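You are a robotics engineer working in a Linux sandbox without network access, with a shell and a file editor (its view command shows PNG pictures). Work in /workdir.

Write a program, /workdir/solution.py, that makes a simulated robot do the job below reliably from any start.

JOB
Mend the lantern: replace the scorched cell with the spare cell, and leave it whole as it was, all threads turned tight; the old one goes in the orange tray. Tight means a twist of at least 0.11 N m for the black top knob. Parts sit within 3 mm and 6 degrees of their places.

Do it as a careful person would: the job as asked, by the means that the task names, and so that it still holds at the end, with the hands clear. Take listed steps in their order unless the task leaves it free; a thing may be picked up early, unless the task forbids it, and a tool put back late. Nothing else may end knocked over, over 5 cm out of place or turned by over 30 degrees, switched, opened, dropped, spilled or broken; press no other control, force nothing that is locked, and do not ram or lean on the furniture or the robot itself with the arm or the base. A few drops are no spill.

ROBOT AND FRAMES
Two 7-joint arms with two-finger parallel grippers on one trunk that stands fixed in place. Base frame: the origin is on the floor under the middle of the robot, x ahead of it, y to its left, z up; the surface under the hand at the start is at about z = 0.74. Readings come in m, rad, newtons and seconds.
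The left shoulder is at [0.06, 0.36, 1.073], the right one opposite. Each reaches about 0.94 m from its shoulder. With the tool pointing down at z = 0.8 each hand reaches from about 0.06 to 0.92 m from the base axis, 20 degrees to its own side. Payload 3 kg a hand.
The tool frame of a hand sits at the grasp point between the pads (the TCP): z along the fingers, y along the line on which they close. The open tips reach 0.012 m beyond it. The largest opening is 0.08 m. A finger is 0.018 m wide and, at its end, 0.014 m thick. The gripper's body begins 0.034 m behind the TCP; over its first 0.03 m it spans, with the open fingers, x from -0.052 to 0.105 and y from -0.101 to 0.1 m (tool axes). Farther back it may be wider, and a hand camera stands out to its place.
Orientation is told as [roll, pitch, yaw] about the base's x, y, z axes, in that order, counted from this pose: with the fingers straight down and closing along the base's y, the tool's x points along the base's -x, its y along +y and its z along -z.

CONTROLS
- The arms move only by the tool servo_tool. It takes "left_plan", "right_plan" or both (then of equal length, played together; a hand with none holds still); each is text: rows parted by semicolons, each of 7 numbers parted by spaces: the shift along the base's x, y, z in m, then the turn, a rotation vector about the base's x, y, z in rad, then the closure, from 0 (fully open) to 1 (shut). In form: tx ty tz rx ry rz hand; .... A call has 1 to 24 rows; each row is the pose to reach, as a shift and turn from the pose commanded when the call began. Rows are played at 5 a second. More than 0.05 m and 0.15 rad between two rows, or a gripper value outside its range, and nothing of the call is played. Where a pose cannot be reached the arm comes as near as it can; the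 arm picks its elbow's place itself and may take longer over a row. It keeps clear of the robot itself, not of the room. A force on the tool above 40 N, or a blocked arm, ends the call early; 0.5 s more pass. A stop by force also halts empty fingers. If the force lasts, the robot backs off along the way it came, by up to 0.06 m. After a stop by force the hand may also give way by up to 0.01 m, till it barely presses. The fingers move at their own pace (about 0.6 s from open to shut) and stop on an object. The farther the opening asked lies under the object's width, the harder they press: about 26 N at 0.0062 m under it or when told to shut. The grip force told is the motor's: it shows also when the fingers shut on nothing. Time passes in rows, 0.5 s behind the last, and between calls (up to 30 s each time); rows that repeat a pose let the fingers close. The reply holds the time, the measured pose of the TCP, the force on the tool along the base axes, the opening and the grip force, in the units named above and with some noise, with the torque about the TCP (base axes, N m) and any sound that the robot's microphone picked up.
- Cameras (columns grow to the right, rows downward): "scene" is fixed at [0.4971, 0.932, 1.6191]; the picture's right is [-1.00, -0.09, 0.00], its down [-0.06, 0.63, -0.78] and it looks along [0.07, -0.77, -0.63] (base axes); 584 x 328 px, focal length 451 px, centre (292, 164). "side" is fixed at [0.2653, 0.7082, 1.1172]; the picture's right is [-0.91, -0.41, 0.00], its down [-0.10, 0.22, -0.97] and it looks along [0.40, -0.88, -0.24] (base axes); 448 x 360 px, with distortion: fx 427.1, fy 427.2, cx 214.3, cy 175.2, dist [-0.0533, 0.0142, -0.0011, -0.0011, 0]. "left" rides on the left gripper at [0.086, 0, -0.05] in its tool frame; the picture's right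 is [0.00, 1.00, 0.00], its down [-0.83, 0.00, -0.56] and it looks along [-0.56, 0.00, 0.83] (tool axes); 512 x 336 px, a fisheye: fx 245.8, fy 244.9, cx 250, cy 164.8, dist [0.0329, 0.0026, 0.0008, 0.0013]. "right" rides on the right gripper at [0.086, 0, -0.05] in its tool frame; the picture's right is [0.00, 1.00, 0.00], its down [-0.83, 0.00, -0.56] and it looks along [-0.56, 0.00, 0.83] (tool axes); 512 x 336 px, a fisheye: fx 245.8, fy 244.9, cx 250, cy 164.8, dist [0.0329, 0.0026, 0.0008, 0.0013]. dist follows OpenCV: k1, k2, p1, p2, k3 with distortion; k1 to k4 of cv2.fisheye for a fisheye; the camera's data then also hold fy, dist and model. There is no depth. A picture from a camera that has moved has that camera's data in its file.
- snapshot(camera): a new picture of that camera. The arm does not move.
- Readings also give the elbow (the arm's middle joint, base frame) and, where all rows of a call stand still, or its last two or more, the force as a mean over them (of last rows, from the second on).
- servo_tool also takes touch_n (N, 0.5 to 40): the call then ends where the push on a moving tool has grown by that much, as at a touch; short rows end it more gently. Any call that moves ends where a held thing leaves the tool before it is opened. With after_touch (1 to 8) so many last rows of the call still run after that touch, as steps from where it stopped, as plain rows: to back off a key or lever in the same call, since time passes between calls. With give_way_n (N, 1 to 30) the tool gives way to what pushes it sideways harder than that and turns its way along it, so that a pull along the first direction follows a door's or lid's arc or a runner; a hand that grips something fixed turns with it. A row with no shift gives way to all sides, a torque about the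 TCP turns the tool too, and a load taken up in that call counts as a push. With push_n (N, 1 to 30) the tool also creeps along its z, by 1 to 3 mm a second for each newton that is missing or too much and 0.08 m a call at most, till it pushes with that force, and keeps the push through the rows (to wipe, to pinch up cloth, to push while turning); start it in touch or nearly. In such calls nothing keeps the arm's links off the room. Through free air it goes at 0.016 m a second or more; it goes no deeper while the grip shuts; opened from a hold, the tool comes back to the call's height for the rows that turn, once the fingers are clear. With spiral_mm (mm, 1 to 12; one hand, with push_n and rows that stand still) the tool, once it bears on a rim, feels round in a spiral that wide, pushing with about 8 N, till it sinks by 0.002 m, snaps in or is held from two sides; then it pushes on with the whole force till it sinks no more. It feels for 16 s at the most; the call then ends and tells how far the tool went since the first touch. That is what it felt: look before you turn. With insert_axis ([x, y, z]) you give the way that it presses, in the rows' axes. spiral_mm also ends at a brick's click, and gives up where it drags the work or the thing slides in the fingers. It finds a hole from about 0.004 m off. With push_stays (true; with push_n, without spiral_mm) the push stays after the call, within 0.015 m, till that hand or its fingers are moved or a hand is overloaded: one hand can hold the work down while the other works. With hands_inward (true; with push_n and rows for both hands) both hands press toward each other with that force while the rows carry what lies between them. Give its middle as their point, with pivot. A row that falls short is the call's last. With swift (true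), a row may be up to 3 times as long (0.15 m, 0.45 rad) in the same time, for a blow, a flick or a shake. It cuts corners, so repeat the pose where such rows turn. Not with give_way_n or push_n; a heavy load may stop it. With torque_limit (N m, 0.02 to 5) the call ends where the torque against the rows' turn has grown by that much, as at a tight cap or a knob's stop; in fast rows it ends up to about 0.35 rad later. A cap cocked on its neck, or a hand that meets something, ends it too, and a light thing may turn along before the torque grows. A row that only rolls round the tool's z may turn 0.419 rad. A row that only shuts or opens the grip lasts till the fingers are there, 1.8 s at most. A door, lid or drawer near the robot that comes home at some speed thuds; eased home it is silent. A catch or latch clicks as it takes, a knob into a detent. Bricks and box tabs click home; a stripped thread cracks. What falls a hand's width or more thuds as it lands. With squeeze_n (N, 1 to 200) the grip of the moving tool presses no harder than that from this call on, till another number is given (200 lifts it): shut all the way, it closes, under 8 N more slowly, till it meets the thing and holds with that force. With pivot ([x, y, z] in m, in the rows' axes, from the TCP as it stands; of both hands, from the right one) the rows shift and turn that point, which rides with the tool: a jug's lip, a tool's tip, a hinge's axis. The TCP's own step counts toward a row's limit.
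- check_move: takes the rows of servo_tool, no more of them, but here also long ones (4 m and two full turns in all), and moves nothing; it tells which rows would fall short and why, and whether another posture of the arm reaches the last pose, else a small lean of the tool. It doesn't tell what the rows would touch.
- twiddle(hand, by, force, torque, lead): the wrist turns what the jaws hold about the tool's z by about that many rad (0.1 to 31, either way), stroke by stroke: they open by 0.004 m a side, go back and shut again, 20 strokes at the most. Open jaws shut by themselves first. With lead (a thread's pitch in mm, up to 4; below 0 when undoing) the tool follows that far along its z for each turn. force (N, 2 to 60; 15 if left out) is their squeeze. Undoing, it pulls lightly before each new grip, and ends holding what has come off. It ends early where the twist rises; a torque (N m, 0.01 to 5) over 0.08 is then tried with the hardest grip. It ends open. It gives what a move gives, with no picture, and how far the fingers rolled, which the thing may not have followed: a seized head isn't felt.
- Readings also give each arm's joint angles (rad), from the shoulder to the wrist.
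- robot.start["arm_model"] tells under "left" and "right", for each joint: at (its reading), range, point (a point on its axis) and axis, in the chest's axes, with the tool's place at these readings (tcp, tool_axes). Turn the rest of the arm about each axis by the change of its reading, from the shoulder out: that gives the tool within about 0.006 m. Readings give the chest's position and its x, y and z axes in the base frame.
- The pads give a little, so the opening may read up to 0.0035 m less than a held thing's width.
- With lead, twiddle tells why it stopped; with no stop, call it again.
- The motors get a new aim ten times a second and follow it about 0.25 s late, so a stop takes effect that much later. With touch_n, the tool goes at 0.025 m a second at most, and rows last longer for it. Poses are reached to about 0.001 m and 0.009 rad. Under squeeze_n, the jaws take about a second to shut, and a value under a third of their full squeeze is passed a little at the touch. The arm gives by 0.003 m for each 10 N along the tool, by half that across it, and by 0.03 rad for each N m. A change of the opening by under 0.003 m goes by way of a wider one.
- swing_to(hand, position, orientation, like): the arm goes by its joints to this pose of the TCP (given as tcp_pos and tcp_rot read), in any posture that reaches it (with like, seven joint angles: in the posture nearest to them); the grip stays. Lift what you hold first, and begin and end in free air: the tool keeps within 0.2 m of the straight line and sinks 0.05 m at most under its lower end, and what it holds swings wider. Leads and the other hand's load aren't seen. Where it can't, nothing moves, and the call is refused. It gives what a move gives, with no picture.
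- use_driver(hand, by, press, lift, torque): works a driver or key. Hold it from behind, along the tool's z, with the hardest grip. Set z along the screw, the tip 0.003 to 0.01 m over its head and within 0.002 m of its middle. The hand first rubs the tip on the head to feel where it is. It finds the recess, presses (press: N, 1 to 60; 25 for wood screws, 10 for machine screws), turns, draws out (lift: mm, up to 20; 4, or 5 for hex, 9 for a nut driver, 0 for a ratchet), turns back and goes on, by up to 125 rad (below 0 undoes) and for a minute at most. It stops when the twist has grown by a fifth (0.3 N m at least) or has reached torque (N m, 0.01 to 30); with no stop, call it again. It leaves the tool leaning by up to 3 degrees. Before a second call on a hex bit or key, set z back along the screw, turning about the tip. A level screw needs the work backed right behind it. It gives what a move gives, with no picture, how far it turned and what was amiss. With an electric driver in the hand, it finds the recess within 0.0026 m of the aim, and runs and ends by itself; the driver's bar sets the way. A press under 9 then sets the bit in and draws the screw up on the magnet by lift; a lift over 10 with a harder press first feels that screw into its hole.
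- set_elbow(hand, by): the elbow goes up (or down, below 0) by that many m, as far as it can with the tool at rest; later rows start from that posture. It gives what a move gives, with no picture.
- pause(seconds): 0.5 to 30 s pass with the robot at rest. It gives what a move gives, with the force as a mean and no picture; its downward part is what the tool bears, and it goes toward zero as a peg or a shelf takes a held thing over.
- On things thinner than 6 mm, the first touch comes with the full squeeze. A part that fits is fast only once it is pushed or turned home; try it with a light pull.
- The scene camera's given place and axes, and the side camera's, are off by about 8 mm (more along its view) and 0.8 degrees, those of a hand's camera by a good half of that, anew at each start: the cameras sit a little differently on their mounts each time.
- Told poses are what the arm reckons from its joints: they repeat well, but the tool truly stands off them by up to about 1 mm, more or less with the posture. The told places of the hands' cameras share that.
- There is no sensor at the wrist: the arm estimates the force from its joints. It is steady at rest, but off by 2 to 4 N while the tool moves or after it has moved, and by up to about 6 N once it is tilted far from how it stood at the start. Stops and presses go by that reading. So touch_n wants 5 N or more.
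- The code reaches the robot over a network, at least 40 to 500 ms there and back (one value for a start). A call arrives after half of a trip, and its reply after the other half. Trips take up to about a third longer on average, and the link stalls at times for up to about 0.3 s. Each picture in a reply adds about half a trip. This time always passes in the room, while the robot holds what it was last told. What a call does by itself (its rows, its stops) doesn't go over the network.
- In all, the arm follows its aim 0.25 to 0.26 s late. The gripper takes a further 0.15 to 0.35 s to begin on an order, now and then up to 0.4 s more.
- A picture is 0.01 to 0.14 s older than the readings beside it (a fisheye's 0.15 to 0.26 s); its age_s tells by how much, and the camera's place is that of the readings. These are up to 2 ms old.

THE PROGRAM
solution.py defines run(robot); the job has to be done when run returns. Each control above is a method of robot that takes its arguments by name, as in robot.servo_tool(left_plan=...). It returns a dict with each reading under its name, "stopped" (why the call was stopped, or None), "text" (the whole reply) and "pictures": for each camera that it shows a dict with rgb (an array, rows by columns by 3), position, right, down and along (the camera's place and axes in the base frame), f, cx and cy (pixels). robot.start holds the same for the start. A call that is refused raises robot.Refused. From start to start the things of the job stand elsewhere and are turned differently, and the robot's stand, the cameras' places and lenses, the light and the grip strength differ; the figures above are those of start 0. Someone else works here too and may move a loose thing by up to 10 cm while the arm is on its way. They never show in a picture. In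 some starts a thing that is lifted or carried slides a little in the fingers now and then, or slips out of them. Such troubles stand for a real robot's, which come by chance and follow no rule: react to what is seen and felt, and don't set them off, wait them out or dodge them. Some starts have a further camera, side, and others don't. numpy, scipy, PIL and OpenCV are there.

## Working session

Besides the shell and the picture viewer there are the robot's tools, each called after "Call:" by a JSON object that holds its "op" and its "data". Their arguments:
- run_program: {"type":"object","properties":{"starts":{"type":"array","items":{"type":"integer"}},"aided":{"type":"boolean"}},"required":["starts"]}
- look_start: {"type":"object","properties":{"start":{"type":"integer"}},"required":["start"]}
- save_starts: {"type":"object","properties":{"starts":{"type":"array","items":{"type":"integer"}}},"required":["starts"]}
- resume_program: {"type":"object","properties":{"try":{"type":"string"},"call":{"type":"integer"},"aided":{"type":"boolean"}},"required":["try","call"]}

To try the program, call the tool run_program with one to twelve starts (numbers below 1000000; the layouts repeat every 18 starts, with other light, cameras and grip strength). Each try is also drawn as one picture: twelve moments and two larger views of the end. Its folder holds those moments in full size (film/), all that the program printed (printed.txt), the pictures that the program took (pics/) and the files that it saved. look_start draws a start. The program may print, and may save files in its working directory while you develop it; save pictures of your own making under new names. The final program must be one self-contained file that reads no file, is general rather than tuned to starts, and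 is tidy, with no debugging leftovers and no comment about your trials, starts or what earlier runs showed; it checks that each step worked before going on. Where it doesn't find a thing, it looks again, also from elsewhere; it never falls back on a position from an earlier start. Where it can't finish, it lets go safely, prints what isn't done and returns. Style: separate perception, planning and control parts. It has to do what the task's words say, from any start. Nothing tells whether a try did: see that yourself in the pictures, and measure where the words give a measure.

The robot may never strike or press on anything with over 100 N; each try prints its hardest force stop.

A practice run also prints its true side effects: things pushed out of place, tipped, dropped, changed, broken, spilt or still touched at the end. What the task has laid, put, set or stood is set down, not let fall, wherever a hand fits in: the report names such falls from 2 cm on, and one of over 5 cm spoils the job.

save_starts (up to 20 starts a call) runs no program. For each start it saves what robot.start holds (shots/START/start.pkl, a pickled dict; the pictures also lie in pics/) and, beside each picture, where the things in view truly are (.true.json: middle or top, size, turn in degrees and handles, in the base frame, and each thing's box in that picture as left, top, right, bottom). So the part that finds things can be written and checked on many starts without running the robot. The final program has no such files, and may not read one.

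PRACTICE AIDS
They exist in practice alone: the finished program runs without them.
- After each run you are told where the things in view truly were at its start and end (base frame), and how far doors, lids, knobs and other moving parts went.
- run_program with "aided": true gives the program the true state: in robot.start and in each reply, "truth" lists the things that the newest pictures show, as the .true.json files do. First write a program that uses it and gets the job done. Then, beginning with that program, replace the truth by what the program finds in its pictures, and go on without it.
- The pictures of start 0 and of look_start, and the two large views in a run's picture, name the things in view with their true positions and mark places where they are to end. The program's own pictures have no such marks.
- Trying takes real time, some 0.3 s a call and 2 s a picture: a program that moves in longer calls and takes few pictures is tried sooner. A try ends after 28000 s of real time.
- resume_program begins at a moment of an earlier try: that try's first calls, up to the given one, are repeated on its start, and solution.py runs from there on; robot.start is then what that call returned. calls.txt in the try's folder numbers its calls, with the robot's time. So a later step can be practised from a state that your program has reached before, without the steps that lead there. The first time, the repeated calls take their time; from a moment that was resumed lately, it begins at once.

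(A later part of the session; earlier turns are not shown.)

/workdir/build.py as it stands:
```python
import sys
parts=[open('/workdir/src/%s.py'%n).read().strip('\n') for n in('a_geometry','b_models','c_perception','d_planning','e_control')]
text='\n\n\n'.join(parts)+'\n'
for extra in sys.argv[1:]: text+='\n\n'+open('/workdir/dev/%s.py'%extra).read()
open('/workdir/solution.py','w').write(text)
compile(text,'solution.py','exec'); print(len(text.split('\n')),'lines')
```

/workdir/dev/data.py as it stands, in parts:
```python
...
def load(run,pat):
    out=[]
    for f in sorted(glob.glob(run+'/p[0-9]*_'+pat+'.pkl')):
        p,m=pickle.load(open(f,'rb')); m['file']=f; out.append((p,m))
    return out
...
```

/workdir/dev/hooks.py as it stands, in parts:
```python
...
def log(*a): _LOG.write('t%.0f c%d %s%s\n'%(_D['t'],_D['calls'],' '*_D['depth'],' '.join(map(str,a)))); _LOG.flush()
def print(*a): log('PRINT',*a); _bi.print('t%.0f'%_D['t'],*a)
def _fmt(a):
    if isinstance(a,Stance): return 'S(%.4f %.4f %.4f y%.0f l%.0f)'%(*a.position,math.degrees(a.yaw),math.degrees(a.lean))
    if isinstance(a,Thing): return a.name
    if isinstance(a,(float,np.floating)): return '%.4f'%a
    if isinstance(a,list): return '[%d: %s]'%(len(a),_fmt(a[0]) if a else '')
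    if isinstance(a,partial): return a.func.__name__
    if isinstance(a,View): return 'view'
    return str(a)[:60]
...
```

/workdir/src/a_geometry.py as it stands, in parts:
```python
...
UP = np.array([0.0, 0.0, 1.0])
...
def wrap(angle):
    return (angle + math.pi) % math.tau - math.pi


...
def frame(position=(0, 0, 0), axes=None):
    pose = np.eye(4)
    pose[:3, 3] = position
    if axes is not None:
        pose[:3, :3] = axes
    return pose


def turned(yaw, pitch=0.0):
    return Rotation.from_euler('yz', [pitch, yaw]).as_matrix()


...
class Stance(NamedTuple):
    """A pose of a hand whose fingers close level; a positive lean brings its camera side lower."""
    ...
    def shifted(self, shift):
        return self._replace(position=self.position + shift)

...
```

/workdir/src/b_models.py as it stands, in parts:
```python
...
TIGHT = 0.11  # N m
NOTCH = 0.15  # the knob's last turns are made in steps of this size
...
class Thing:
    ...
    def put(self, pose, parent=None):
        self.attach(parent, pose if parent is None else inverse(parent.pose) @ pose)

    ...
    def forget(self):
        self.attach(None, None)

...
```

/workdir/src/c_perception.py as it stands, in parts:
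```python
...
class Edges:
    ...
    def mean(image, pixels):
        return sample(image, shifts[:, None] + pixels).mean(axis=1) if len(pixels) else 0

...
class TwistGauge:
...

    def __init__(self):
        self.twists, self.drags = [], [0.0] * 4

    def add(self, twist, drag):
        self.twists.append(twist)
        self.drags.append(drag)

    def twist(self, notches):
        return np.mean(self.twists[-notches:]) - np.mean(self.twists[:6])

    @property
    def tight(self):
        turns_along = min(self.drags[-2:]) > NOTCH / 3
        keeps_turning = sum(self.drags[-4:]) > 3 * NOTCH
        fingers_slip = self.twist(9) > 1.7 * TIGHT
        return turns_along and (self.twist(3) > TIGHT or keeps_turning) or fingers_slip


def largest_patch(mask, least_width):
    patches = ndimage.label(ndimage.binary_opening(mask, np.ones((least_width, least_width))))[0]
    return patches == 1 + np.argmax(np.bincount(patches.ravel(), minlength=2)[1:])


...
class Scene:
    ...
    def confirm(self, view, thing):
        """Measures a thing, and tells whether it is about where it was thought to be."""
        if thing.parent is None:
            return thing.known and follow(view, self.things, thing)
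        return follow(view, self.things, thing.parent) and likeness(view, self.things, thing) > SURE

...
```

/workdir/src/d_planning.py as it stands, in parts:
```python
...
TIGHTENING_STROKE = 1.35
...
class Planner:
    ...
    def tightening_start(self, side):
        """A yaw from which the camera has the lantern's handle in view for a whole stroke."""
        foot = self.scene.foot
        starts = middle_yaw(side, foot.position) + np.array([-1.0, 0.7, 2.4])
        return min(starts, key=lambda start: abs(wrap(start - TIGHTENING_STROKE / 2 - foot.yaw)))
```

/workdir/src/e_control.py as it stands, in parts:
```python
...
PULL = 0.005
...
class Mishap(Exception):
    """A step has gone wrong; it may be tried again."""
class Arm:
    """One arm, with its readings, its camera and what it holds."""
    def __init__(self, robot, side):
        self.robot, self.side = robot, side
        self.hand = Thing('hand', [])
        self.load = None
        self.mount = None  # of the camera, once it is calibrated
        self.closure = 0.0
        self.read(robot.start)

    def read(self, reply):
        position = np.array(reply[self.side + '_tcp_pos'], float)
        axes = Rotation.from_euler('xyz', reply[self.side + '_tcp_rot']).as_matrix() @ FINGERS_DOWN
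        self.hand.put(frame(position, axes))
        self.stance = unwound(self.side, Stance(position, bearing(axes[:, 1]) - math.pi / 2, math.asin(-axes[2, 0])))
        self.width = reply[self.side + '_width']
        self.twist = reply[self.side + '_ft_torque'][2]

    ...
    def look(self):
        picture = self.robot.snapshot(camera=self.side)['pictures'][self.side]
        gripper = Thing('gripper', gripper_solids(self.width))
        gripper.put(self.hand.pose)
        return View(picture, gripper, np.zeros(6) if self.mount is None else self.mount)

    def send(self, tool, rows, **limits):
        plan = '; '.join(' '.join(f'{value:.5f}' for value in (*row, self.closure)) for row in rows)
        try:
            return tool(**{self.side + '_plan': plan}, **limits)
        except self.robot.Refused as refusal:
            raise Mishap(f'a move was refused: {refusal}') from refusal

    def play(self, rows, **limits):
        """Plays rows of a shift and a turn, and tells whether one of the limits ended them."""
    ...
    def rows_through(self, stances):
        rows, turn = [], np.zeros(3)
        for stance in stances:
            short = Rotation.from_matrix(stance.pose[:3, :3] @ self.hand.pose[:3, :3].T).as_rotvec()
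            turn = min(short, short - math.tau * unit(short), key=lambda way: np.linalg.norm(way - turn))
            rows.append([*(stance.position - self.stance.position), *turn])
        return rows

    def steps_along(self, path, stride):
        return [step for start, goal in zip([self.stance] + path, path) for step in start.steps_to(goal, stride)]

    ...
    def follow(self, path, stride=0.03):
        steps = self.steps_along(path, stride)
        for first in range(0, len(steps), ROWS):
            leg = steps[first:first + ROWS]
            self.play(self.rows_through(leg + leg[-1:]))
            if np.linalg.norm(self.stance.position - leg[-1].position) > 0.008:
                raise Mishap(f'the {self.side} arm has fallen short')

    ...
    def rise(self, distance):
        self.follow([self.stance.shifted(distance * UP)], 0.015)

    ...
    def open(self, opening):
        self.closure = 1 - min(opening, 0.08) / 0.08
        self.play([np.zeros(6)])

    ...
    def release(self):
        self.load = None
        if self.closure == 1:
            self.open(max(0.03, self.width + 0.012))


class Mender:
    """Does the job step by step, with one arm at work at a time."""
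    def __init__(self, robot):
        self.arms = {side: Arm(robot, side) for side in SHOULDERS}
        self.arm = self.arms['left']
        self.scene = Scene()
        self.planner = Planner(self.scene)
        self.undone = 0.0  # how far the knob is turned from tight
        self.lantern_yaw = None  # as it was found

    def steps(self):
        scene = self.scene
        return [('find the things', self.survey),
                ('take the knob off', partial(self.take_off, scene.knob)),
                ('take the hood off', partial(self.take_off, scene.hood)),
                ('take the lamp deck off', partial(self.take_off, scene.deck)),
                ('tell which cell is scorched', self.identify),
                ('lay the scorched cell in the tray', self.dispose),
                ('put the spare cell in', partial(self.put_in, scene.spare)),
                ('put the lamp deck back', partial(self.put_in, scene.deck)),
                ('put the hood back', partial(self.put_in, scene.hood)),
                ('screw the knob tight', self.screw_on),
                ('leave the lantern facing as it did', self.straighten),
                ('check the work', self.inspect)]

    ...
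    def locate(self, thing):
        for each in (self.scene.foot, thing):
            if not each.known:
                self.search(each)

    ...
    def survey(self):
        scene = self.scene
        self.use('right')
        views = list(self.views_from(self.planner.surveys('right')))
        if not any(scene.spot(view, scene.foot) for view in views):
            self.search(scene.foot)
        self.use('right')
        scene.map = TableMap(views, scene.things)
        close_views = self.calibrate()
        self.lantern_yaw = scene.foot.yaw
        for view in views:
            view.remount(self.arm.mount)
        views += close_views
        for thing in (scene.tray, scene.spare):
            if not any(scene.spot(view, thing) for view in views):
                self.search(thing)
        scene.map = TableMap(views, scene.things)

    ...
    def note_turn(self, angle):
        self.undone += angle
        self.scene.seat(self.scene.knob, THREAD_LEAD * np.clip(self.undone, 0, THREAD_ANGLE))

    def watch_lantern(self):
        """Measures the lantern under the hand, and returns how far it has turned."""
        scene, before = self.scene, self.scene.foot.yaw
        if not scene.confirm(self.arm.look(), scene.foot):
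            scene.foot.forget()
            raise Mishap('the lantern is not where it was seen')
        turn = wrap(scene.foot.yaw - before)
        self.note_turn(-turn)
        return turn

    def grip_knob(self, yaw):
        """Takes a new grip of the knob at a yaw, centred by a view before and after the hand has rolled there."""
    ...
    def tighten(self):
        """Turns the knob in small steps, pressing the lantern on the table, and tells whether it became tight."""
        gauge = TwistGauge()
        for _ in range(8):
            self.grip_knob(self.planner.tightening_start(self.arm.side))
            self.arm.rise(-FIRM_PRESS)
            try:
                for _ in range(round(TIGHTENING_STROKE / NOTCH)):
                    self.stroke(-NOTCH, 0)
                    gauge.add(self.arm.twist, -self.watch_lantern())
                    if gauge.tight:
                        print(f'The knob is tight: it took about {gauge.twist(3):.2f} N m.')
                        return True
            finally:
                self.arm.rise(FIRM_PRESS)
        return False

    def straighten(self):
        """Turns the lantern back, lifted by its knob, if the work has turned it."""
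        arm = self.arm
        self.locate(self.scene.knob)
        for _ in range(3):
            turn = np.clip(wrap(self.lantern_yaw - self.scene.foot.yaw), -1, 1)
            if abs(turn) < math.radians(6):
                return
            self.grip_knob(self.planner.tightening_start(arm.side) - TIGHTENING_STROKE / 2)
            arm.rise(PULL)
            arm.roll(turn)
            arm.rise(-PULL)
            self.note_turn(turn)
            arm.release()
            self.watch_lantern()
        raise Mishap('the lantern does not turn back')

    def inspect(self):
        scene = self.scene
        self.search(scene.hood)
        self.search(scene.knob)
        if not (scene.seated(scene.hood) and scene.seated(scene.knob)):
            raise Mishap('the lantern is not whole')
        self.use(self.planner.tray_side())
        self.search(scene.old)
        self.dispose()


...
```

View /workdir/v/hood7.png

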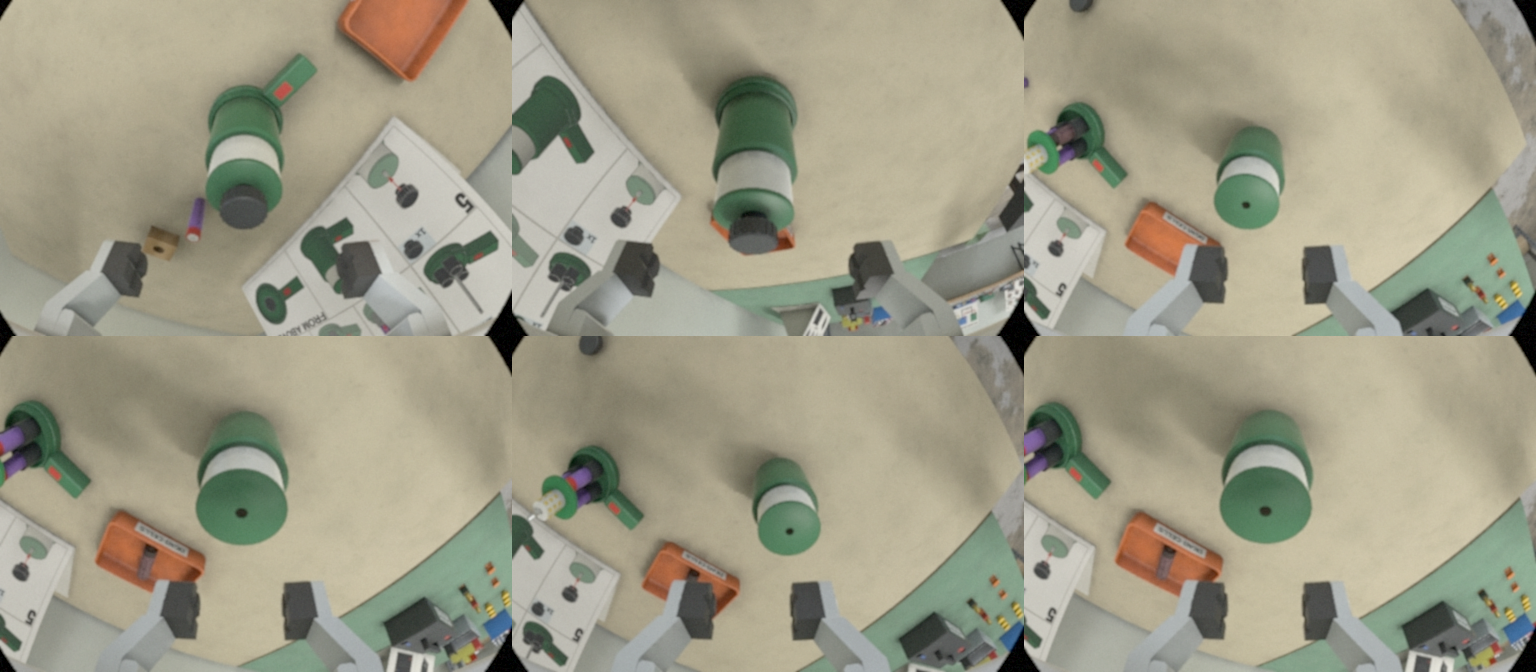

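```bash
cd /workdir && cp -r src src_021 && python - <<'EOF'
import re
p='src/c_perception.py'; s=open(p).read()
old=s[s.index("    def __init__(self):\n        self.twists, self.drags"):s.index("def largest_patch")]
new='''    def __init__(self):
        self.twists, self.drags = [], []

    def add(self, twist, drag):
        self.twists.append(twist)
        self.drags.append(drag)

    def twist(self, notches=5):
        return np.mean(self.twists[-notches:]) - np.mean(self.twists[:6])

    @property
    def tight(self):
        turns_along = sum(drag > NOTCH / 3 for drag in self.drags[-5:]) >= 3
        keeps_turning = sum(self.drags[-7:]) > 5 * NOTCH
        fingers_slip = self.twist(9) > 1.9 * TIGHT
        return (turns_along and self.twist() > TIGHT) or keeps_turning or fingers_slip


'''
s=s.replace(old,new); open(p,'w').write(s)
p='src/e_control.py'; s=open(p).read()
s=s.replace("        self.lantern_yaw = None  # as it was found\n","        self.strayed = np.zeros(4)  # how far the work has shifted and turned the lantern\n")
s=s.replace("        self.lantern_yaw = scene.foot.yaw\n","")
s=s.replace("('leave the lantern facing as it did', self.straighten)","('leave the lantern as it stood', self.straighten)")
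s=s.replace('''        scene, before = self.scene, self.scene.foot.yaw
        if not scene.confirm(self.arm.look(), scene.foot):
            scene.foot.forget()
            raise Mishap('the lantern is not where it was seen')
        turn = wrap(scene.foot.yaw - before)
        self.note_turn(-turn)
''','''        foot = self.scene.foot
        position, yaw = foot.position, foot.yaw
        if not self.scene.confirm(self.arm.look(), foot):
            foot.forget()
            raise Mishap('the lantern is not where it was seen')
        turn = wrap(foot.yaw - yaw)
        self.strayed += [*(foot.position - position), turn]
        self.note_turn(-turn)
''')
s=s.replace("{gauge.twist(3):.2f}","{gauge.twist():.2f}")
old=s[s.index("    def straighten(self):"):s.index("    def inspect(self):")]
new='''    def straighten(self):
        """Brings the lantern back, lifted by its knob, if the work has shifted or turned it."""
        arm, foot = self.arm, self.scene.foot
        self.locate(self.scene.knob)
        for _ in range(4):
            shift, turn = -self.strayed[:3] * (1, 1, 0), np.clip(-self.strayed[3], -1, 1)
            if np.linalg.norm(shift) < 0.01 and abs(turn) < math.radians(6):
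                return
            self.grip_knob(self.planner.tightening_start(arm.side) - TIGHTENING_STROKE / 2)
            arm.rise(PULL)
            arm.follow([Stance(arm.stance.position + shift, arm.stance.yaw + turn)], 0.015)
            arm.rise(-PULL)
            foot.put(frame(foot.position + shift, turned(foot.yaw + turn)))
            self.strayed += [*shift, turn]
            arm.release()
            self.watch_lantern()
        raise Mishap('the lantern does not go back to its place')

'''
s=s.replace(old,new); open(p,'w').write(s)
EOF
cat > dev/drop.py <<'EOF'
# ---------------- forced drops (development only) ----------------
_PLAN={}
exec(open('/workdir/dev/dropplan.py').read()) if False else None
EOF
grep -n "start" runs/021_start3/calls.txt | head -3; head -5 runs/021_start3/calls.txt; python - <<'EOF'
import pickle
s=pickle.load(open('/workdir/shots/3/start.pkl','rb')); print(s.keys())
for i in range(0,20):
    try: s=pickle.load(open('/workdir/shots/%d/start.pkl'%i,'rb')); print(i,s['left_tcp_pos'],s['right_tcp_pos'])
    except Exception as e: print(i,e)
EOF
```

```text
1 3.2 s servo_tool
2 3.4 s check_move
3 5.1 s servo_tool
4 5.3 s snapshot
5 5.6 s check_move
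dict_keys(['stopped', 'text', 't', 'left_tcp_pos', 'left_tcp_rot', 'left_wrist_force', 'left_ft_torque', 'left_width', 'left_finger_force', 'left_joint angles', 'left_elbow', 'right_tcp_pos', 'right_tcp_rot', 'right_wrist_force', 'right_ft_torque', 'right_width', 'right_finger_force', 'right_joint angles', 'right_elbow', 'chest position', 'chest axes', 'pictures', 'arm_model'])
0 [0.6022, 0.2368, 1.0948] [0.5396, -0.3434, 1.0806]
1 [0.6277, 0.1549, 1.0994] [0.4918, -0.2524, 1.1098]
2 [0.6565, 0.1365, 1.065] [0.5945, -0.3602, 1.0638]
3 [0.5297, 0.1507, 1.0917] [0.496, -0.3569, 1.0632]
4 [0.5704, 0.1414, 1.0437] [0.472, -0.264, 1.0812]
5 [0.631, 0.1333, 1.0947] [0.6289, -0.3006, 1.1463]
6 [0.5241, 0.203, 1.1005] [0.5075, -0.2751, 1.1232]
7 [0.6366, 0.1897, 1.0698] [0.4987, -0.2438, 1.0821]
8 [0.4084, 0.0428, 1.0924] [0.4941, -0.392, 1.1205]
9 [0.6468, 0.1353, 1.0867] [0.4716, -0.2452, 1.1336]
10 [0.4068, 0.054, 1.0929] [0.4627, -0.3555, 1.1195]
11 [0.5974, 0.2124, 1.0854] [0.5445, -0.2591, 1.1288]
12 [0.4077, 0.0478, 1.1047] [0.5672, -0.3492, 1.089]
13 [0.4648, 0.2356, 1.0412] [0.6449, -0.2228, 1.041]
14 [0.6723, 0.1447, 1.0997] [0.4335, -0.2932, 1.0495]
15 [0.5233, 0.0279, 1.1152] [0.4594, -0.4924, 1.0395]
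16 [0.6302, -0.0128, 1.0637] [0.4402, -0.4649, 1.0491]
17 [0.5524, 0.1475, 1.1412] [0.4314, -0.3355, 1.0684]
18 [Errno 2] No such file or directory: '/workdir/shots/18/start.pkl'
19 [Errno 2] No such file or directory: '/workdir/shots/19/start.pkl'
```

```bash
cd /workdir && cat > dev/drop.py <<'EOF'
# ---------------- forced drops (development only) ----------------
_R={}
_init3=Mender.__init__
def _init4(self,robot):
    _init3(self,robot)
    rng=np.random.default_rng(int(abs(robot.start['left_tcp_pos'][0]*1e4+robot.start['right_tcp_pos'][1]*1e7)))
    carries=[('knob',1),('knob',2),('hood',1),('hood',2),('lamp deck',1),('lamp deck',2),('scorched cell',1),('spare cell',1),('spare cell',1)]
    _R['todo']={carries[i]:(rng.uniform(.15,.95),rng.choice([0,0,.6,-.6])) for i in rng.choice(len(carries),3,replace=False)}
    _R['count']={}; log('DROPPLAN',_R['todo'])
Mender.__init__=_init4
_follow=Arm.follow
def _follow2(self,path,stride=0.03):
    if self.load and np.linalg.norm((path[-1].position-self.stance.position)[:2])>.07:
        name=self.load.name; n=_R['count'][name]=_R['count'].get(name,0)+1
        if (name,n) in _R['todo']:
            share,tilt=_R['todo'].pop((name,n))
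            steps=self.steps_along(path,stride); k=max(1,int(share*len(steps)))
            _follow(self,steps[:k],stride)
            foot=_D['m'].scene.foot
            if np.linalg.norm((self.stance.position-foot.position)[:2])<.09: tilt=0
            if tilt: _follow(self,[self.stance.shifted(.02*UP)._replace(lean=np.clip(self.stance.lean+tilt,-.7,.7))],stride)
            log('DROP',name,n,_fmt(self.stance),'tilt',tilt)
            rest=self.rows_through((steps[k:]+steps[-1:]*4)[:4]) if not tilt else [np.zeros(6)]*4
            self.closure=max(0,1-(self.width+.012)/.08)
            self.read(self.send(self.robot.servo_tool,[np.zeros(6)]+rest))
            self.closure=1
            self.read(self.send(self.robot.servo_tool,[np.zeros(6)]))
            self.play([np.zeros(6)])
    return _follow(self,path,stride)
Arm.follow=_follow2
EOF
python build.py hooks drop
```

```text
1931 lines
```

Call:
{"op": "run_program", "data": {"starts": [0,1,2,4,5,7,8,9,10,12,14,15], "aided": true}}

```text
start 0: the program ran to its end; ended at 747 s after 534 calls; force stops 0; side effects: none; picture: runs/022_start0/film.png
truly, at the start (base frame, m): green lantern foot middle [0.567, -0.096, 0.806], turned -142.0 degrees; spare cell middle [0.67, 0.0, 0.772], turned -13.0 degrees; lantern hood middle [0.546, -0.113, 0.809], turned -142.0 degrees; black top knob middle [0.546, -0.113, 0.874], turned -142.0 degrees; scrap top [0.83, 0.174, 0.744], turned -90.0 degrees; spare cell stand middle [0.73, -0.276, 0.752], turned -90.0 degrees; orange tray middle [0.83, 0.174, 0.754], turned -90.0 degrees
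truly, at the end (base frame, m): green lantern foot middle [0.564, -0.098, 0.806], turned -140.0 degrees; spare cell middle [0.533, -0.102, 0.786], turned -34.0 degrees; lantern hood middle [0.544, -0.115, 0.809], turned -140.0 degrees; black top knob middle [0.539, -0.052, 0.75], turned -170.0 degrees; scorched cell middle [0.838, 0.174, 0.753], turned -104.0 degrees; scrap top [0.83, 0.174, 0.744], turned -90.0 degrees
t240 Trouble: the hood has slipped out of the fingers.
t355 Trouble: the scorched cell has slipped out of the fingers.
t591 Trouble: the knob has slipped out of the fingers.
t657 Trouble: the fingers have missed the knob.
t724 Trouble: the fingers have missed the knob.
t735 Trouble: no hand can get at the knob.
t736 Trouble: no hand can get at the knob.
t738 Trouble: no hand can get at the knob.
t740 Trouble: no hand can get at the knob.
t742 Trouble: no hand can get at the knob.
t747 Not done: screw the knob tight; leave the lantern as it stood; check the work.

start 1: the program ran to its end; ended at 371 s after 242 calls; force stops 0; side effects: none; picture: runs/022_start1/film.png
truly, at the start (base frame, m): green lantern foot middle [0.796, -0.133, 0.806], turned -75.0 degrees; spare cell middle [0.577, -0.268, 0.772], turned 146.0 degrees; lantern hood middle [0.803, -0.159, 0.809], turned -75.0 degrees; black top knob middle [0.803, -0.159, 0.874], turned -75.0 degrees; scrap top [0.822, 0.036, 0.744], turned -12.0 degrees; orange tray middle [0.822, 0.036, 0.754], turned -12.0 degrees
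truly, at the end (base frame, m): green lantern foot middle [0.797, -0.14, 0.806], turned -66.0 degrees; purple cell middle [0.822, -0.173, 0.786], turned -66.0 degrees; purple cell middle [0.809, -0.147, 0.786], turned -66.0 degrees; spare cell middle [0.577, -0.268, 0.772], turned 146.0 degrees; white lamp deck middle [0.679, -0.02, 0.757], turned -49.0 degrees; lantern hood middle [0.675, -0.242, 0.772], turned -124.0 degrees; black top knob middle [0.639, -0.14, 0.75], turned 41.0 degrees; scorched cell middle [0.792, -0.17, 0.786], turned -64.0 degrees; scrap top [0.822, 0.036, 0.744], turned -12.0 degrees
t293 Trouble: the hood has slipped out of the fingers.
t345 Trouble: no hand can get at the scorched cell.
t348 Trouble: no hand can get at the scorched cell.
t350 Trouble: no hand can get at the scorched cell.
t353 Trouble: no hand can get at the scorched cell.
t356 Trouble: no hand can get at the scorched cell.
t358 Trouble: no hand can get at the scorched cell.
t361 Trouble: no hand can get at the scorched cell.
t364 Trouble: no hand can get at the scorched cell.
t371 Not done: lay the scorched cell in the tray; put the spare cell in; put the lamp deck back; put the hood back; screw the knob tight; leave the lantern as it stood; check the work.

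start 2: the program ran to its end; ended at 835 s after 623 calls; force stops 0; side effects: none; picture: runs/022_start2/film.png
truly, at the start (base frame, m): green lantern foot middle [0.72, -0.119, 0.806], turned -125.0 degrees; spare cell middle [0.794, -0.264, 0.772], turned -63.0 degrees; lantern hood middle [0.706, -0.14, 0.809], turned -125.0 degrees; black top knob middle [0.706, -0.14, 0.874], turned -125.0 degrees; scrap top [0.83, 0.174, 0.744], turned -90.0 degrees; orange tray middle [0.83, 0.174, 0.754], turned -90.0 degrees; spare cell stand middle [0.798, -0.304, 0.752], turned -108.0 degrees
truly, at the end (base frame, m): green lantern foot middle [0.72, -0.118, 0.806], turned -126.0 degrees; spare cell middle [0.691, -0.129, 0.786], turned 179.0 degrees; lantern hood middle [0.706, -0.139, 0.809], turned -127.0 degrees; black top knob middle [0.705, -0.139, 0.874], turned 1.0 degrees; scorched cell middle [0.836, 0.173, 0.753], turned 76.0 degrees; scrap top [0.83, 0.174, 0.744], turned -90.0 degrees
t249 Trouble: the hood has slipped out of the fingers.
t281 Trouble: the lamp deck has slipped out of the fingers.
t490 Trouble: the lamp deck has slipped out of the fingers.
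t797 The knob is tight: it took about 0.27 N m.
t835 The lantern is mended.

start 4: the program ran to its end; ended at 732 s after 448 calls; force stops 0; side effects: none; picture: runs/022_start4/film.png
truly, at the start (base frame, m): green lantern foot middle [0.693, -0.132, 0.806], turned -113.0 degrees; spare cell middle [0.805, -0.141, 0.772], turned 96.0 degrees; lantern hood middle [0.683, -0.156, 0.809], turned -113.0 degrees; black top knob middle [0.683, -0.156, 0.874], turned -113.0 degrees; scrap top [0.83, 0.174, 0.744], turned -90.0 degrees; orange tray middle [0.83, 0.174, 0.754], turned -90.0 degrees; spare cell stand middle [0.73, -0.276, 0.752], turned -90.0 degrees
truly, at the end (base frame, m): green lantern foot middle [0.693, -0.132, 0.806], turned -112.0 degrees; purple cell middle [0.685, -0.173, 0.786], turned -112.0 degrees; purple cell middle [0.697, -0.146, 0.786], turned -112.0 degrees; spare cell middle [0.667, -0.149, 0.786], turned -22.0 degrees; white lamp deck middle [0.683, -0.156, 0.836], turned -112.0 degrees; lantern hood middle [0.641, -0.295, 0.772], turned 31.0 degrees; black top knob middle [0.581, -0.02, 0.75], turned 19.0 degrees; scorched cell middle [0.831, 0.173, 0.753], turned 76.0 degrees; scrap top [0.83, 0.174, 0.744], turned -90.0 degrees
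t274 Trouble: the hood has slipped out of the fingers.
t308 Trouble: the lamp deck has slipped out of the fingers.
t444 Trouble: the spare cell has slipped out of the fingers.
t635 Trouble: stopped in row 2 (right hand): the arm was blocked (forearm on something outside); the commanded pose is now the measured one.
t657 Trouble: the fingers have met something over the hood.
t682 Trouble: stopped in row 2 (right hand): the arm was blocked (forearm on something outside); the commanded pose is now the measured one.
t683 Trouble: stopped in row 2 (right hand): the arm was blocked; the commanded pose is now the measured one.
t710 Trouble: stopped in row 2 (right hand): the arm was blocked; the commanded pose is now the measured one.
t712 Trouble: stopped in row 2 (right hand): the arm was blocked; the commanded pose is now the measured one.
t717 Trouble: the hood has slipped out of the fingers.
t727 Trouble: no hand can get at the hood.
t732 Not done: put the hood back; screw the knob tight; leave the lantern as it stood; check the work.

start 5: the program ran to its end; ended at 610 s after 397 calls; force stops 0; side effects: none; picture: runs/022_start5/film.png
truly, at the start (base frame, m): green lantern foot middle [0.724, -0.094, 0.806], turned -141.0 degrees; spare cell middle [0.748, -0.474, 0.772], turned 117.0 degrees; lantern hood middle [0.704, -0.11, 0.809], turned -141.0 degrees; black top knob middle [0.704, -0.11, 0.874], turned -141.0 degrees; scrap top [0.83, 0.074, 0.744], turned -90.0 degrees; orange tray middle [0.83, 0.074, 0.754], turned -90.0 degrees; spare cell stand middle [0.73, -0.376, 0.752], turned -90.0 degrees; lantern leaflet middle [0.938, -0.276, 0.873], turned -95.0 degrees
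truly, at the end (base frame, m): green lantern foot middle [0.724, -0.093, 0.806], turned -139.0 degrees; purple cell middle [0.699, -0.126, 0.786], turned -139.0 degrees; purple cell middle [0.721, -0.106, 0.786], turned -139.0 degrees; spare cell middle [0.693, -0.097, 0.786], turned 77.0 degrees; white lamp deck middle [0.704, -0.11, 0.836], turned -137.0 degrees; lantern hood middle [0.628, -0.209, 0.772], turned -171.0 degrees; black top knob middle [0.56, -0.02, 0.75], turned -79.0 degrees; scorched cell middle [0.831, 0.074, 0.753], turned 99.0 degrees; scrap top [0.83, 0.074, 0.744], turned -90.0 degrees; copper link middle [0.505, 0.65, 0.745], turned -90.0 degrees; black terminal lug middle [0.58, 0.654, 0.76], turned -90.0 degrees
t252 Trouble: the hood has slipped out of the fingers.
t330 Trouble: the right arm has fallen short.
t334 Trouble: the scorched cell has slipped out of the fingers.
t369 Trouble: the right arm has no way there.
t584 Trouble: the hood has slipped out of the fingers.
t592 Trouble: no hand can get at the hood.
t594 Trouble: no hand can get at the hood.
t596 Trouble: no hand can get at the hood.
t598 Trouble: no hand can get at the hood.
t600 Trouble: no hand can get at the hood.
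t602 Trouble: no hand can get at the hood.
t604 Trouble: no hand can get at the hood.
t610 Not done: put the hood back; screw the knob tight; leave the lantern as it stood; check the work.

start 7: the program ran to its end; ended at 1088 s after 607 calls; force stops 0; side effects: none; picture: runs/022_start7/film.png
truly, at the start (base frame, m): green lantern foot middle [0.761, -0.098, 0.806], turned -104.0 degrees; spare cell middle [0.757, -0.262, 0.772], turned 178.0 degrees; lantern hood middle [0.755, -0.123, 0.809], turned -104.0 degrees; black top knob middle [0.755, -0.123, 0.874], turned -104.0 degrees; scrap top [0.83, 0.074, 0.744], turned -90.0 degrees; orange tray middle [0.83, 0.074, 0.754], turned -90.0 degrees; spare cell stand middle [0.73, -0.376, 0.752], turned -90.0 degrees
truly, at the end (base frame, m): green lantern foot middle [0.754, -0.105, 0.806], turned -101.0 degrees; spare cell middle [0.732, -0.128, 0.786], turned 144.0 degrees; lantern hood middle [0.75, -0.131, 0.809], turned 33.0 degrees; black top knob middle [0.688, -0.121, 0.75], turned 130.0 degrees; scorched cell middle [0.831, 0.073, 0.753], turned 100.0 degrees; scrap top [0.83, 0.074, 0.744], turned -90.0 degrees; copper link middle [0.505, 0.65, 0.745], turned -90.0 degrees; black terminal lug middle [0.58, 0.654, 0.76], turned -90.0 degrees
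t549 Trouble: the lamp deck has slipped out of the fingers.
t598 Trouble: something is in the way of the lamp deck.
t758 Trouble: the hood has slipped out of the fingers.
t799 Trouble: the hood has slipped out of the fingers.
t887 Trouble: the fingers have met something over the hood.
t934 Trouble: the right arm has fallen short.
t1056 Trouble: the knob has slipped out of the fingers.
t1065 Trouble: no hand can get at the knob.
t1068 Trouble: no hand can get at the knob.
t1070 Trouble: no hand can get at the knob.
t1073 Trouble: no hand can get at the knob.
t1075 Trouble: no hand can get at the knob.
t1078 Trouble: no hand can get at the knob.
t1081 Trouble: no hand can get at the knob.
t1088 Not done: screw the knob tight; leave the lantern as it stood; check the work.

start 8: the program ran to its end; ended at 442 s after 289 calls; force stops 0; side effects: none; picture: runs/022_start8/film.png
truly, at the start (base frame, m): green lantern foot middle [0.764, -0.18, 0.806], turned -76.0 degrees; spare cell middle [0.758, -0.308, 0.772], turned -165.0 degrees; lantern hood middle [0.77, -0.205, 0.809], turned -76.0 degrees; black top knob middle [0.77, -0.205, 0.874], turned -76.0 degrees; scrap top [0.83, 0.024, 0.744], turned -90.0 degrees
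truly, at the end (base frame, m): green lantern foot middle [0.763, -0.182, 0.806], turned -74.0 degrees; purple cell middle [0.783, -0.219, 0.786], turned -74.0 degrees; purple cell middle [0.774, -0.191, 0.786], turned -74.0 degrees; spare cell middle [0.789, -0.288, 0.773], turned 105.0 degrees; white lamp deck middle [0.66, -0.08, 0.757], turned -61.0 degrees; lantern hood middle [0.781, -0.479, 0.795], turned -96.0 degrees; black top knob middle [0.6, -0.2, 0.75], turned 41.0 degrees; scorched cell middle [0.834, 0.025, 0.753], turned 76.0 degrees; scrap top [0.83, 0.024, 0.744], turned -90.0 degrees; copper link middle [0.505, 0.6, 0.745], turned -90.0 degrees; black terminal lug middle [0.58, 0.604, 0.76], turned -90.0 degrees
t414 Trouble: the spare cell has slipped out of the fingers.
t421 Trouble: no hand can get at the spare cell.
t424 Trouble: no hand can get at the spare cell.
t426 Trouble: no hand can get at the spare cell.
t428 Trouble: no hand can get at the spare cell.
t431 Trouble: no hand can get at the spare cell.
t434 Trouble: no hand can get at the spare cell.
t436 Trouble: no hand can get at the spare cell.
t442 Not done: put the spare cell in; put the lamp deck back; put the hood back; screw the knob tight; leave the lantern as it stood; check the work.

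start 9: the program ran to its end; ended at 751 s after 568 calls; force stops 0; side effects: none; picture: runs/022_start9/film.png
truly, at the start (base frame, m): green lantern foot middle [0.792, -0.139, 0.806], turned -59.0 degrees; spare cell middle [0.823, -0.388, 0.772], turned 135.0 degrees; lantern hood middle [0.805, -0.161, 0.809], turned -59.0 degrees; black top knob middle [0.805, -0.161, 0.874], turned -59.0 degrees; scrap top [0.83, 0.074, 0.744], turned -90.0 degrees; orange tray middle [0.83, 0.074, 0.754], turned -90.0 degrees
truly, at the end (base frame, m): green lantern foot middle [0.792, -0.139, 0.806], turned -60.0 degrees; spare cell middle [0.79, -0.17, 0.786], turned -128.0 degrees; lantern hood middle [0.806, -0.162, 0.809], turned -60.0 degrees; black top knob middle [0.805, -0.161, 0.874], turned 81.0 degrees; scorched cell middle [0.831, 0.05, 0.753], turned 173.0 degrees; scrap top [0.83, 0.074, 0.744], turned -90.0 degrees; copper link middle [0.505, 0.65, 0.745], turned -90.0 degrees; black terminal lug middle [0.58, 0.654, 0.76], turned -90.0 degrees
t319 Trouble: the scorched cell has slipped out of the fingers.
t359 Trouble: the spare cell has slipped out of the fingers.
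t725 The knob is tight: it took about 0.12 N m.
t751 The lantern is mended.

start 10: the program ran to its end; ended at 1014 s after 613 calls; force stops 0; side effects: none; picture: runs/022_start10/film.png
truly, at the start (base frame, m): green lantern foot middle [0.675, -0.201, 0.806], turned -101.0 degrees; spare cell middle [0.762, -0.278, 0.772], turned -125.0 degrees; lantern hood middle [0.669, -0.226, 0.809], turned -101.0 degrees; black top knob middle [0.669, -0.226, 0.874], turned -101.0 degrees; scrap top [0.83, -0.026, 0.744], turned -90.0 degrees
truly, at the end (base frame, m): green lantern foot middle [0.675, -0.2, 0.806], turned -101.0 degrees; spare cell middle [0.653, -0.222, 0.786], turned 143.0 degrees; lantern hood middle [0.67, -0.227, 0.809], turned -178.0 degrees; black top knob middle [0.67, -0.225, 0.874], turned 48.0 degrees; scorched cell middle [0.831, -0.026, 0.753], turned 94.0 degrees; scrap top [0.83, -0.026, 0.744], turned -90.0 degrees; copper link middle [0.505, 0.55, 0.745], turned -90.0 degrees; black terminal lug middle [0.58, 0.554, 0.76], turned -90.0 degrees; copper link middle [0.505, 0.66, 0.745], turned -90.0 degrees; red terminal lug middle [0.58, 0.651, 0.76], turned -90.0 degrees
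t293 Trouble: the hood has slipped out of the fingers.
t376 Trouble: the scorched cell has slipped out of the fingers.
t587 Trouble: the hood has slipped out of the fingers.
t973 The knob is tight: it took about 0.17 N m.
t1014 The lantern is mended.

start 12: the program ran to its end; ended at 883 s after 618 calls; force stops 0; side effects: none; picture: runs/022_start12/film.png
truly, at the start (base frame, m): green lantern foot middle [0.636, -0.143, 0.806], turned -68.0 degrees; spare cell middle [0.781, -0.258, 0.772], turned -94.0 degrees; lantern hood middle [0.646, -0.167, 0.809], turned -68.0 degrees; black top knob middle [0.646, -0.167, 0.874], turned -68.0 degrees; scrap top [0.865, -0.095, 0.744], turned 179.0 degrees; spare cell stand middle [0.78, -0.376, 0.752], turned -90.0 degrees
truly, at the end (base frame, m): green lantern foot middle [0.637, -0.144, 0.806], turned -73.0 degrees; spare cell middle [0.629, -0.173, 0.786], turned -115.0 degrees; lantern hood middle [0.645, -0.169, 0.809], turned 40.0 degrees; black top knob middle [0.645, -0.169, 0.874], turned 81.0 degrees; scorched cell middle [0.86, -0.101, 0.753], turned 68.0 degrees; scrap top [0.865, -0.095, 0.744], turned 179.0 degrees; copper link middle [0.555, 0.65, 0.745], turned -90.0 degrees
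t294 Trouble: the lamp deck has slipped out of the fingers.
t475 Trouble: the hood has slipped out of the fingers.
t560 Trouble: the hood has slipped out of the fingers.
t647 Trouble: the knob has slipped out of the fingers.
t854 The knob is tight: it took about 0.15 N m.
t883 The lantern is mended.

start 14: the program ran to its end; ended at 949 s after 641 calls; force stops 0; side effects: none; picture: runs/022_start14/film.png
truly, at the start (base frame, m): green lantern foot middle [0.658, -0.155, 0.806], turned -27.0 degrees; spare cell middle [0.554, -0.297, 0.772], turned -169.0 degrees; lantern hood middle [0.681, -0.166, 0.809], turned -27.0 degrees; black top knob middle [0.681, -0.166, 0.874], turned -27.0 degrees; scrap top [0.83, 0.074, 0.744], turned -90.0 degrees; orange tray middle [0.83, 0.074, 0.754], turned -90.0 degrees; spare cell stand middle [0.73, -0.376, 0.752], turned -90.0 degrees
truly, at the end (base frame, m): green lantern foot middle [0.656, -0.156, 0.806], turned -28.0 degrees; spare cell middle [0.671, -0.183, 0.786], turned 73.0 degrees; lantern hood middle [0.679, -0.167, 0.809], turned 107.0 degrees; black top knob middle [0.679, -0.168, 0.874], turned 106.0 degrees; scorched cell middle [0.834, 0.074, 0.753], turned 99.0 degrees; scrap top [0.83, 0.074, 0.744], turned -90.0 degrees; copper link middle [0.505, 0.65, 0.745], turned -90.0 degrees; black terminal lug middle [0.58, 0.654, 0.76], turned -90.0 degrees
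t259 Trouble: the hood has slipped out of the fingers.
t436 Trouble: the spare cell has slipped out of the fingers.
t916 The knob is tight: it took about 0.18 N m.
t949 The lantern is mended.

start 15: the program ran to its end; ended at 620 s after 434 calls; force stops 0; side effects: none; picture: runs/022_start15/film.png
truly, at the start (base frame, m): green lantern foot middle [0.618, -0.232, 0.806], turned -86.0 degrees; spare cell middle [0.651, -0.385, 0.772], turned 28.0 degrees; lantern hood middle [0.62, -0.258, 0.809], turned -86.0 degrees; black top knob middle [0.62, -0.258, 0.874], turned -86.0 degrees; scrap top [0.813, -0.246, 0.744], turned -83.0 degrees; spare cell stand middle [0.73, -0.426, 0.752], turned -90.0 degrees
truly, at the end (base frame, m): green lantern foot middle [0.619, -0.233, 0.806], turned -84.0 degrees; spare cell middle [0.605, -0.261, 0.786], turned 1.0 degrees; lantern hood middle [0.622, -0.258, 0.809], turned -168.0 degrees; black top knob middle [0.572, -0.224, 0.75], turned 132.0 degrees; scorched cell middle [0.814, -0.237, 0.753], turned 179.0 degrees; scrap top [0.813, -0.246, 0.744], turned -83.0 degrees; copper link middle [0.505, 0.6, 0.745], turned -90.0 degrees; black terminal lug middle [0.58, 0.604, 0.76], turned -90.0 degrees
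t214 Trouble: the knob has slipped out of the fingers.
t378 Trouble: the spare cell has slipped out of the fingers.
t497 Trouble: the hood has slipped out of the fingers.
t602 Trouble: no hand can get at the knob.
t604 Trouble: no hand can get at the knob.
t605 Trouble: no hand can get at the knob.
t607 Trouble: no hand can get at the knob.
t609 Trouble: no hand can get at the knob.
t611 Trouble: no hand can get at the knob.
t613 Trouble: no hand can get at the knob.
t615 Trouble: no hand can get at the knob.
t620 Not done: screw the knob tight; leave the lantern as it stood; check the work.
```

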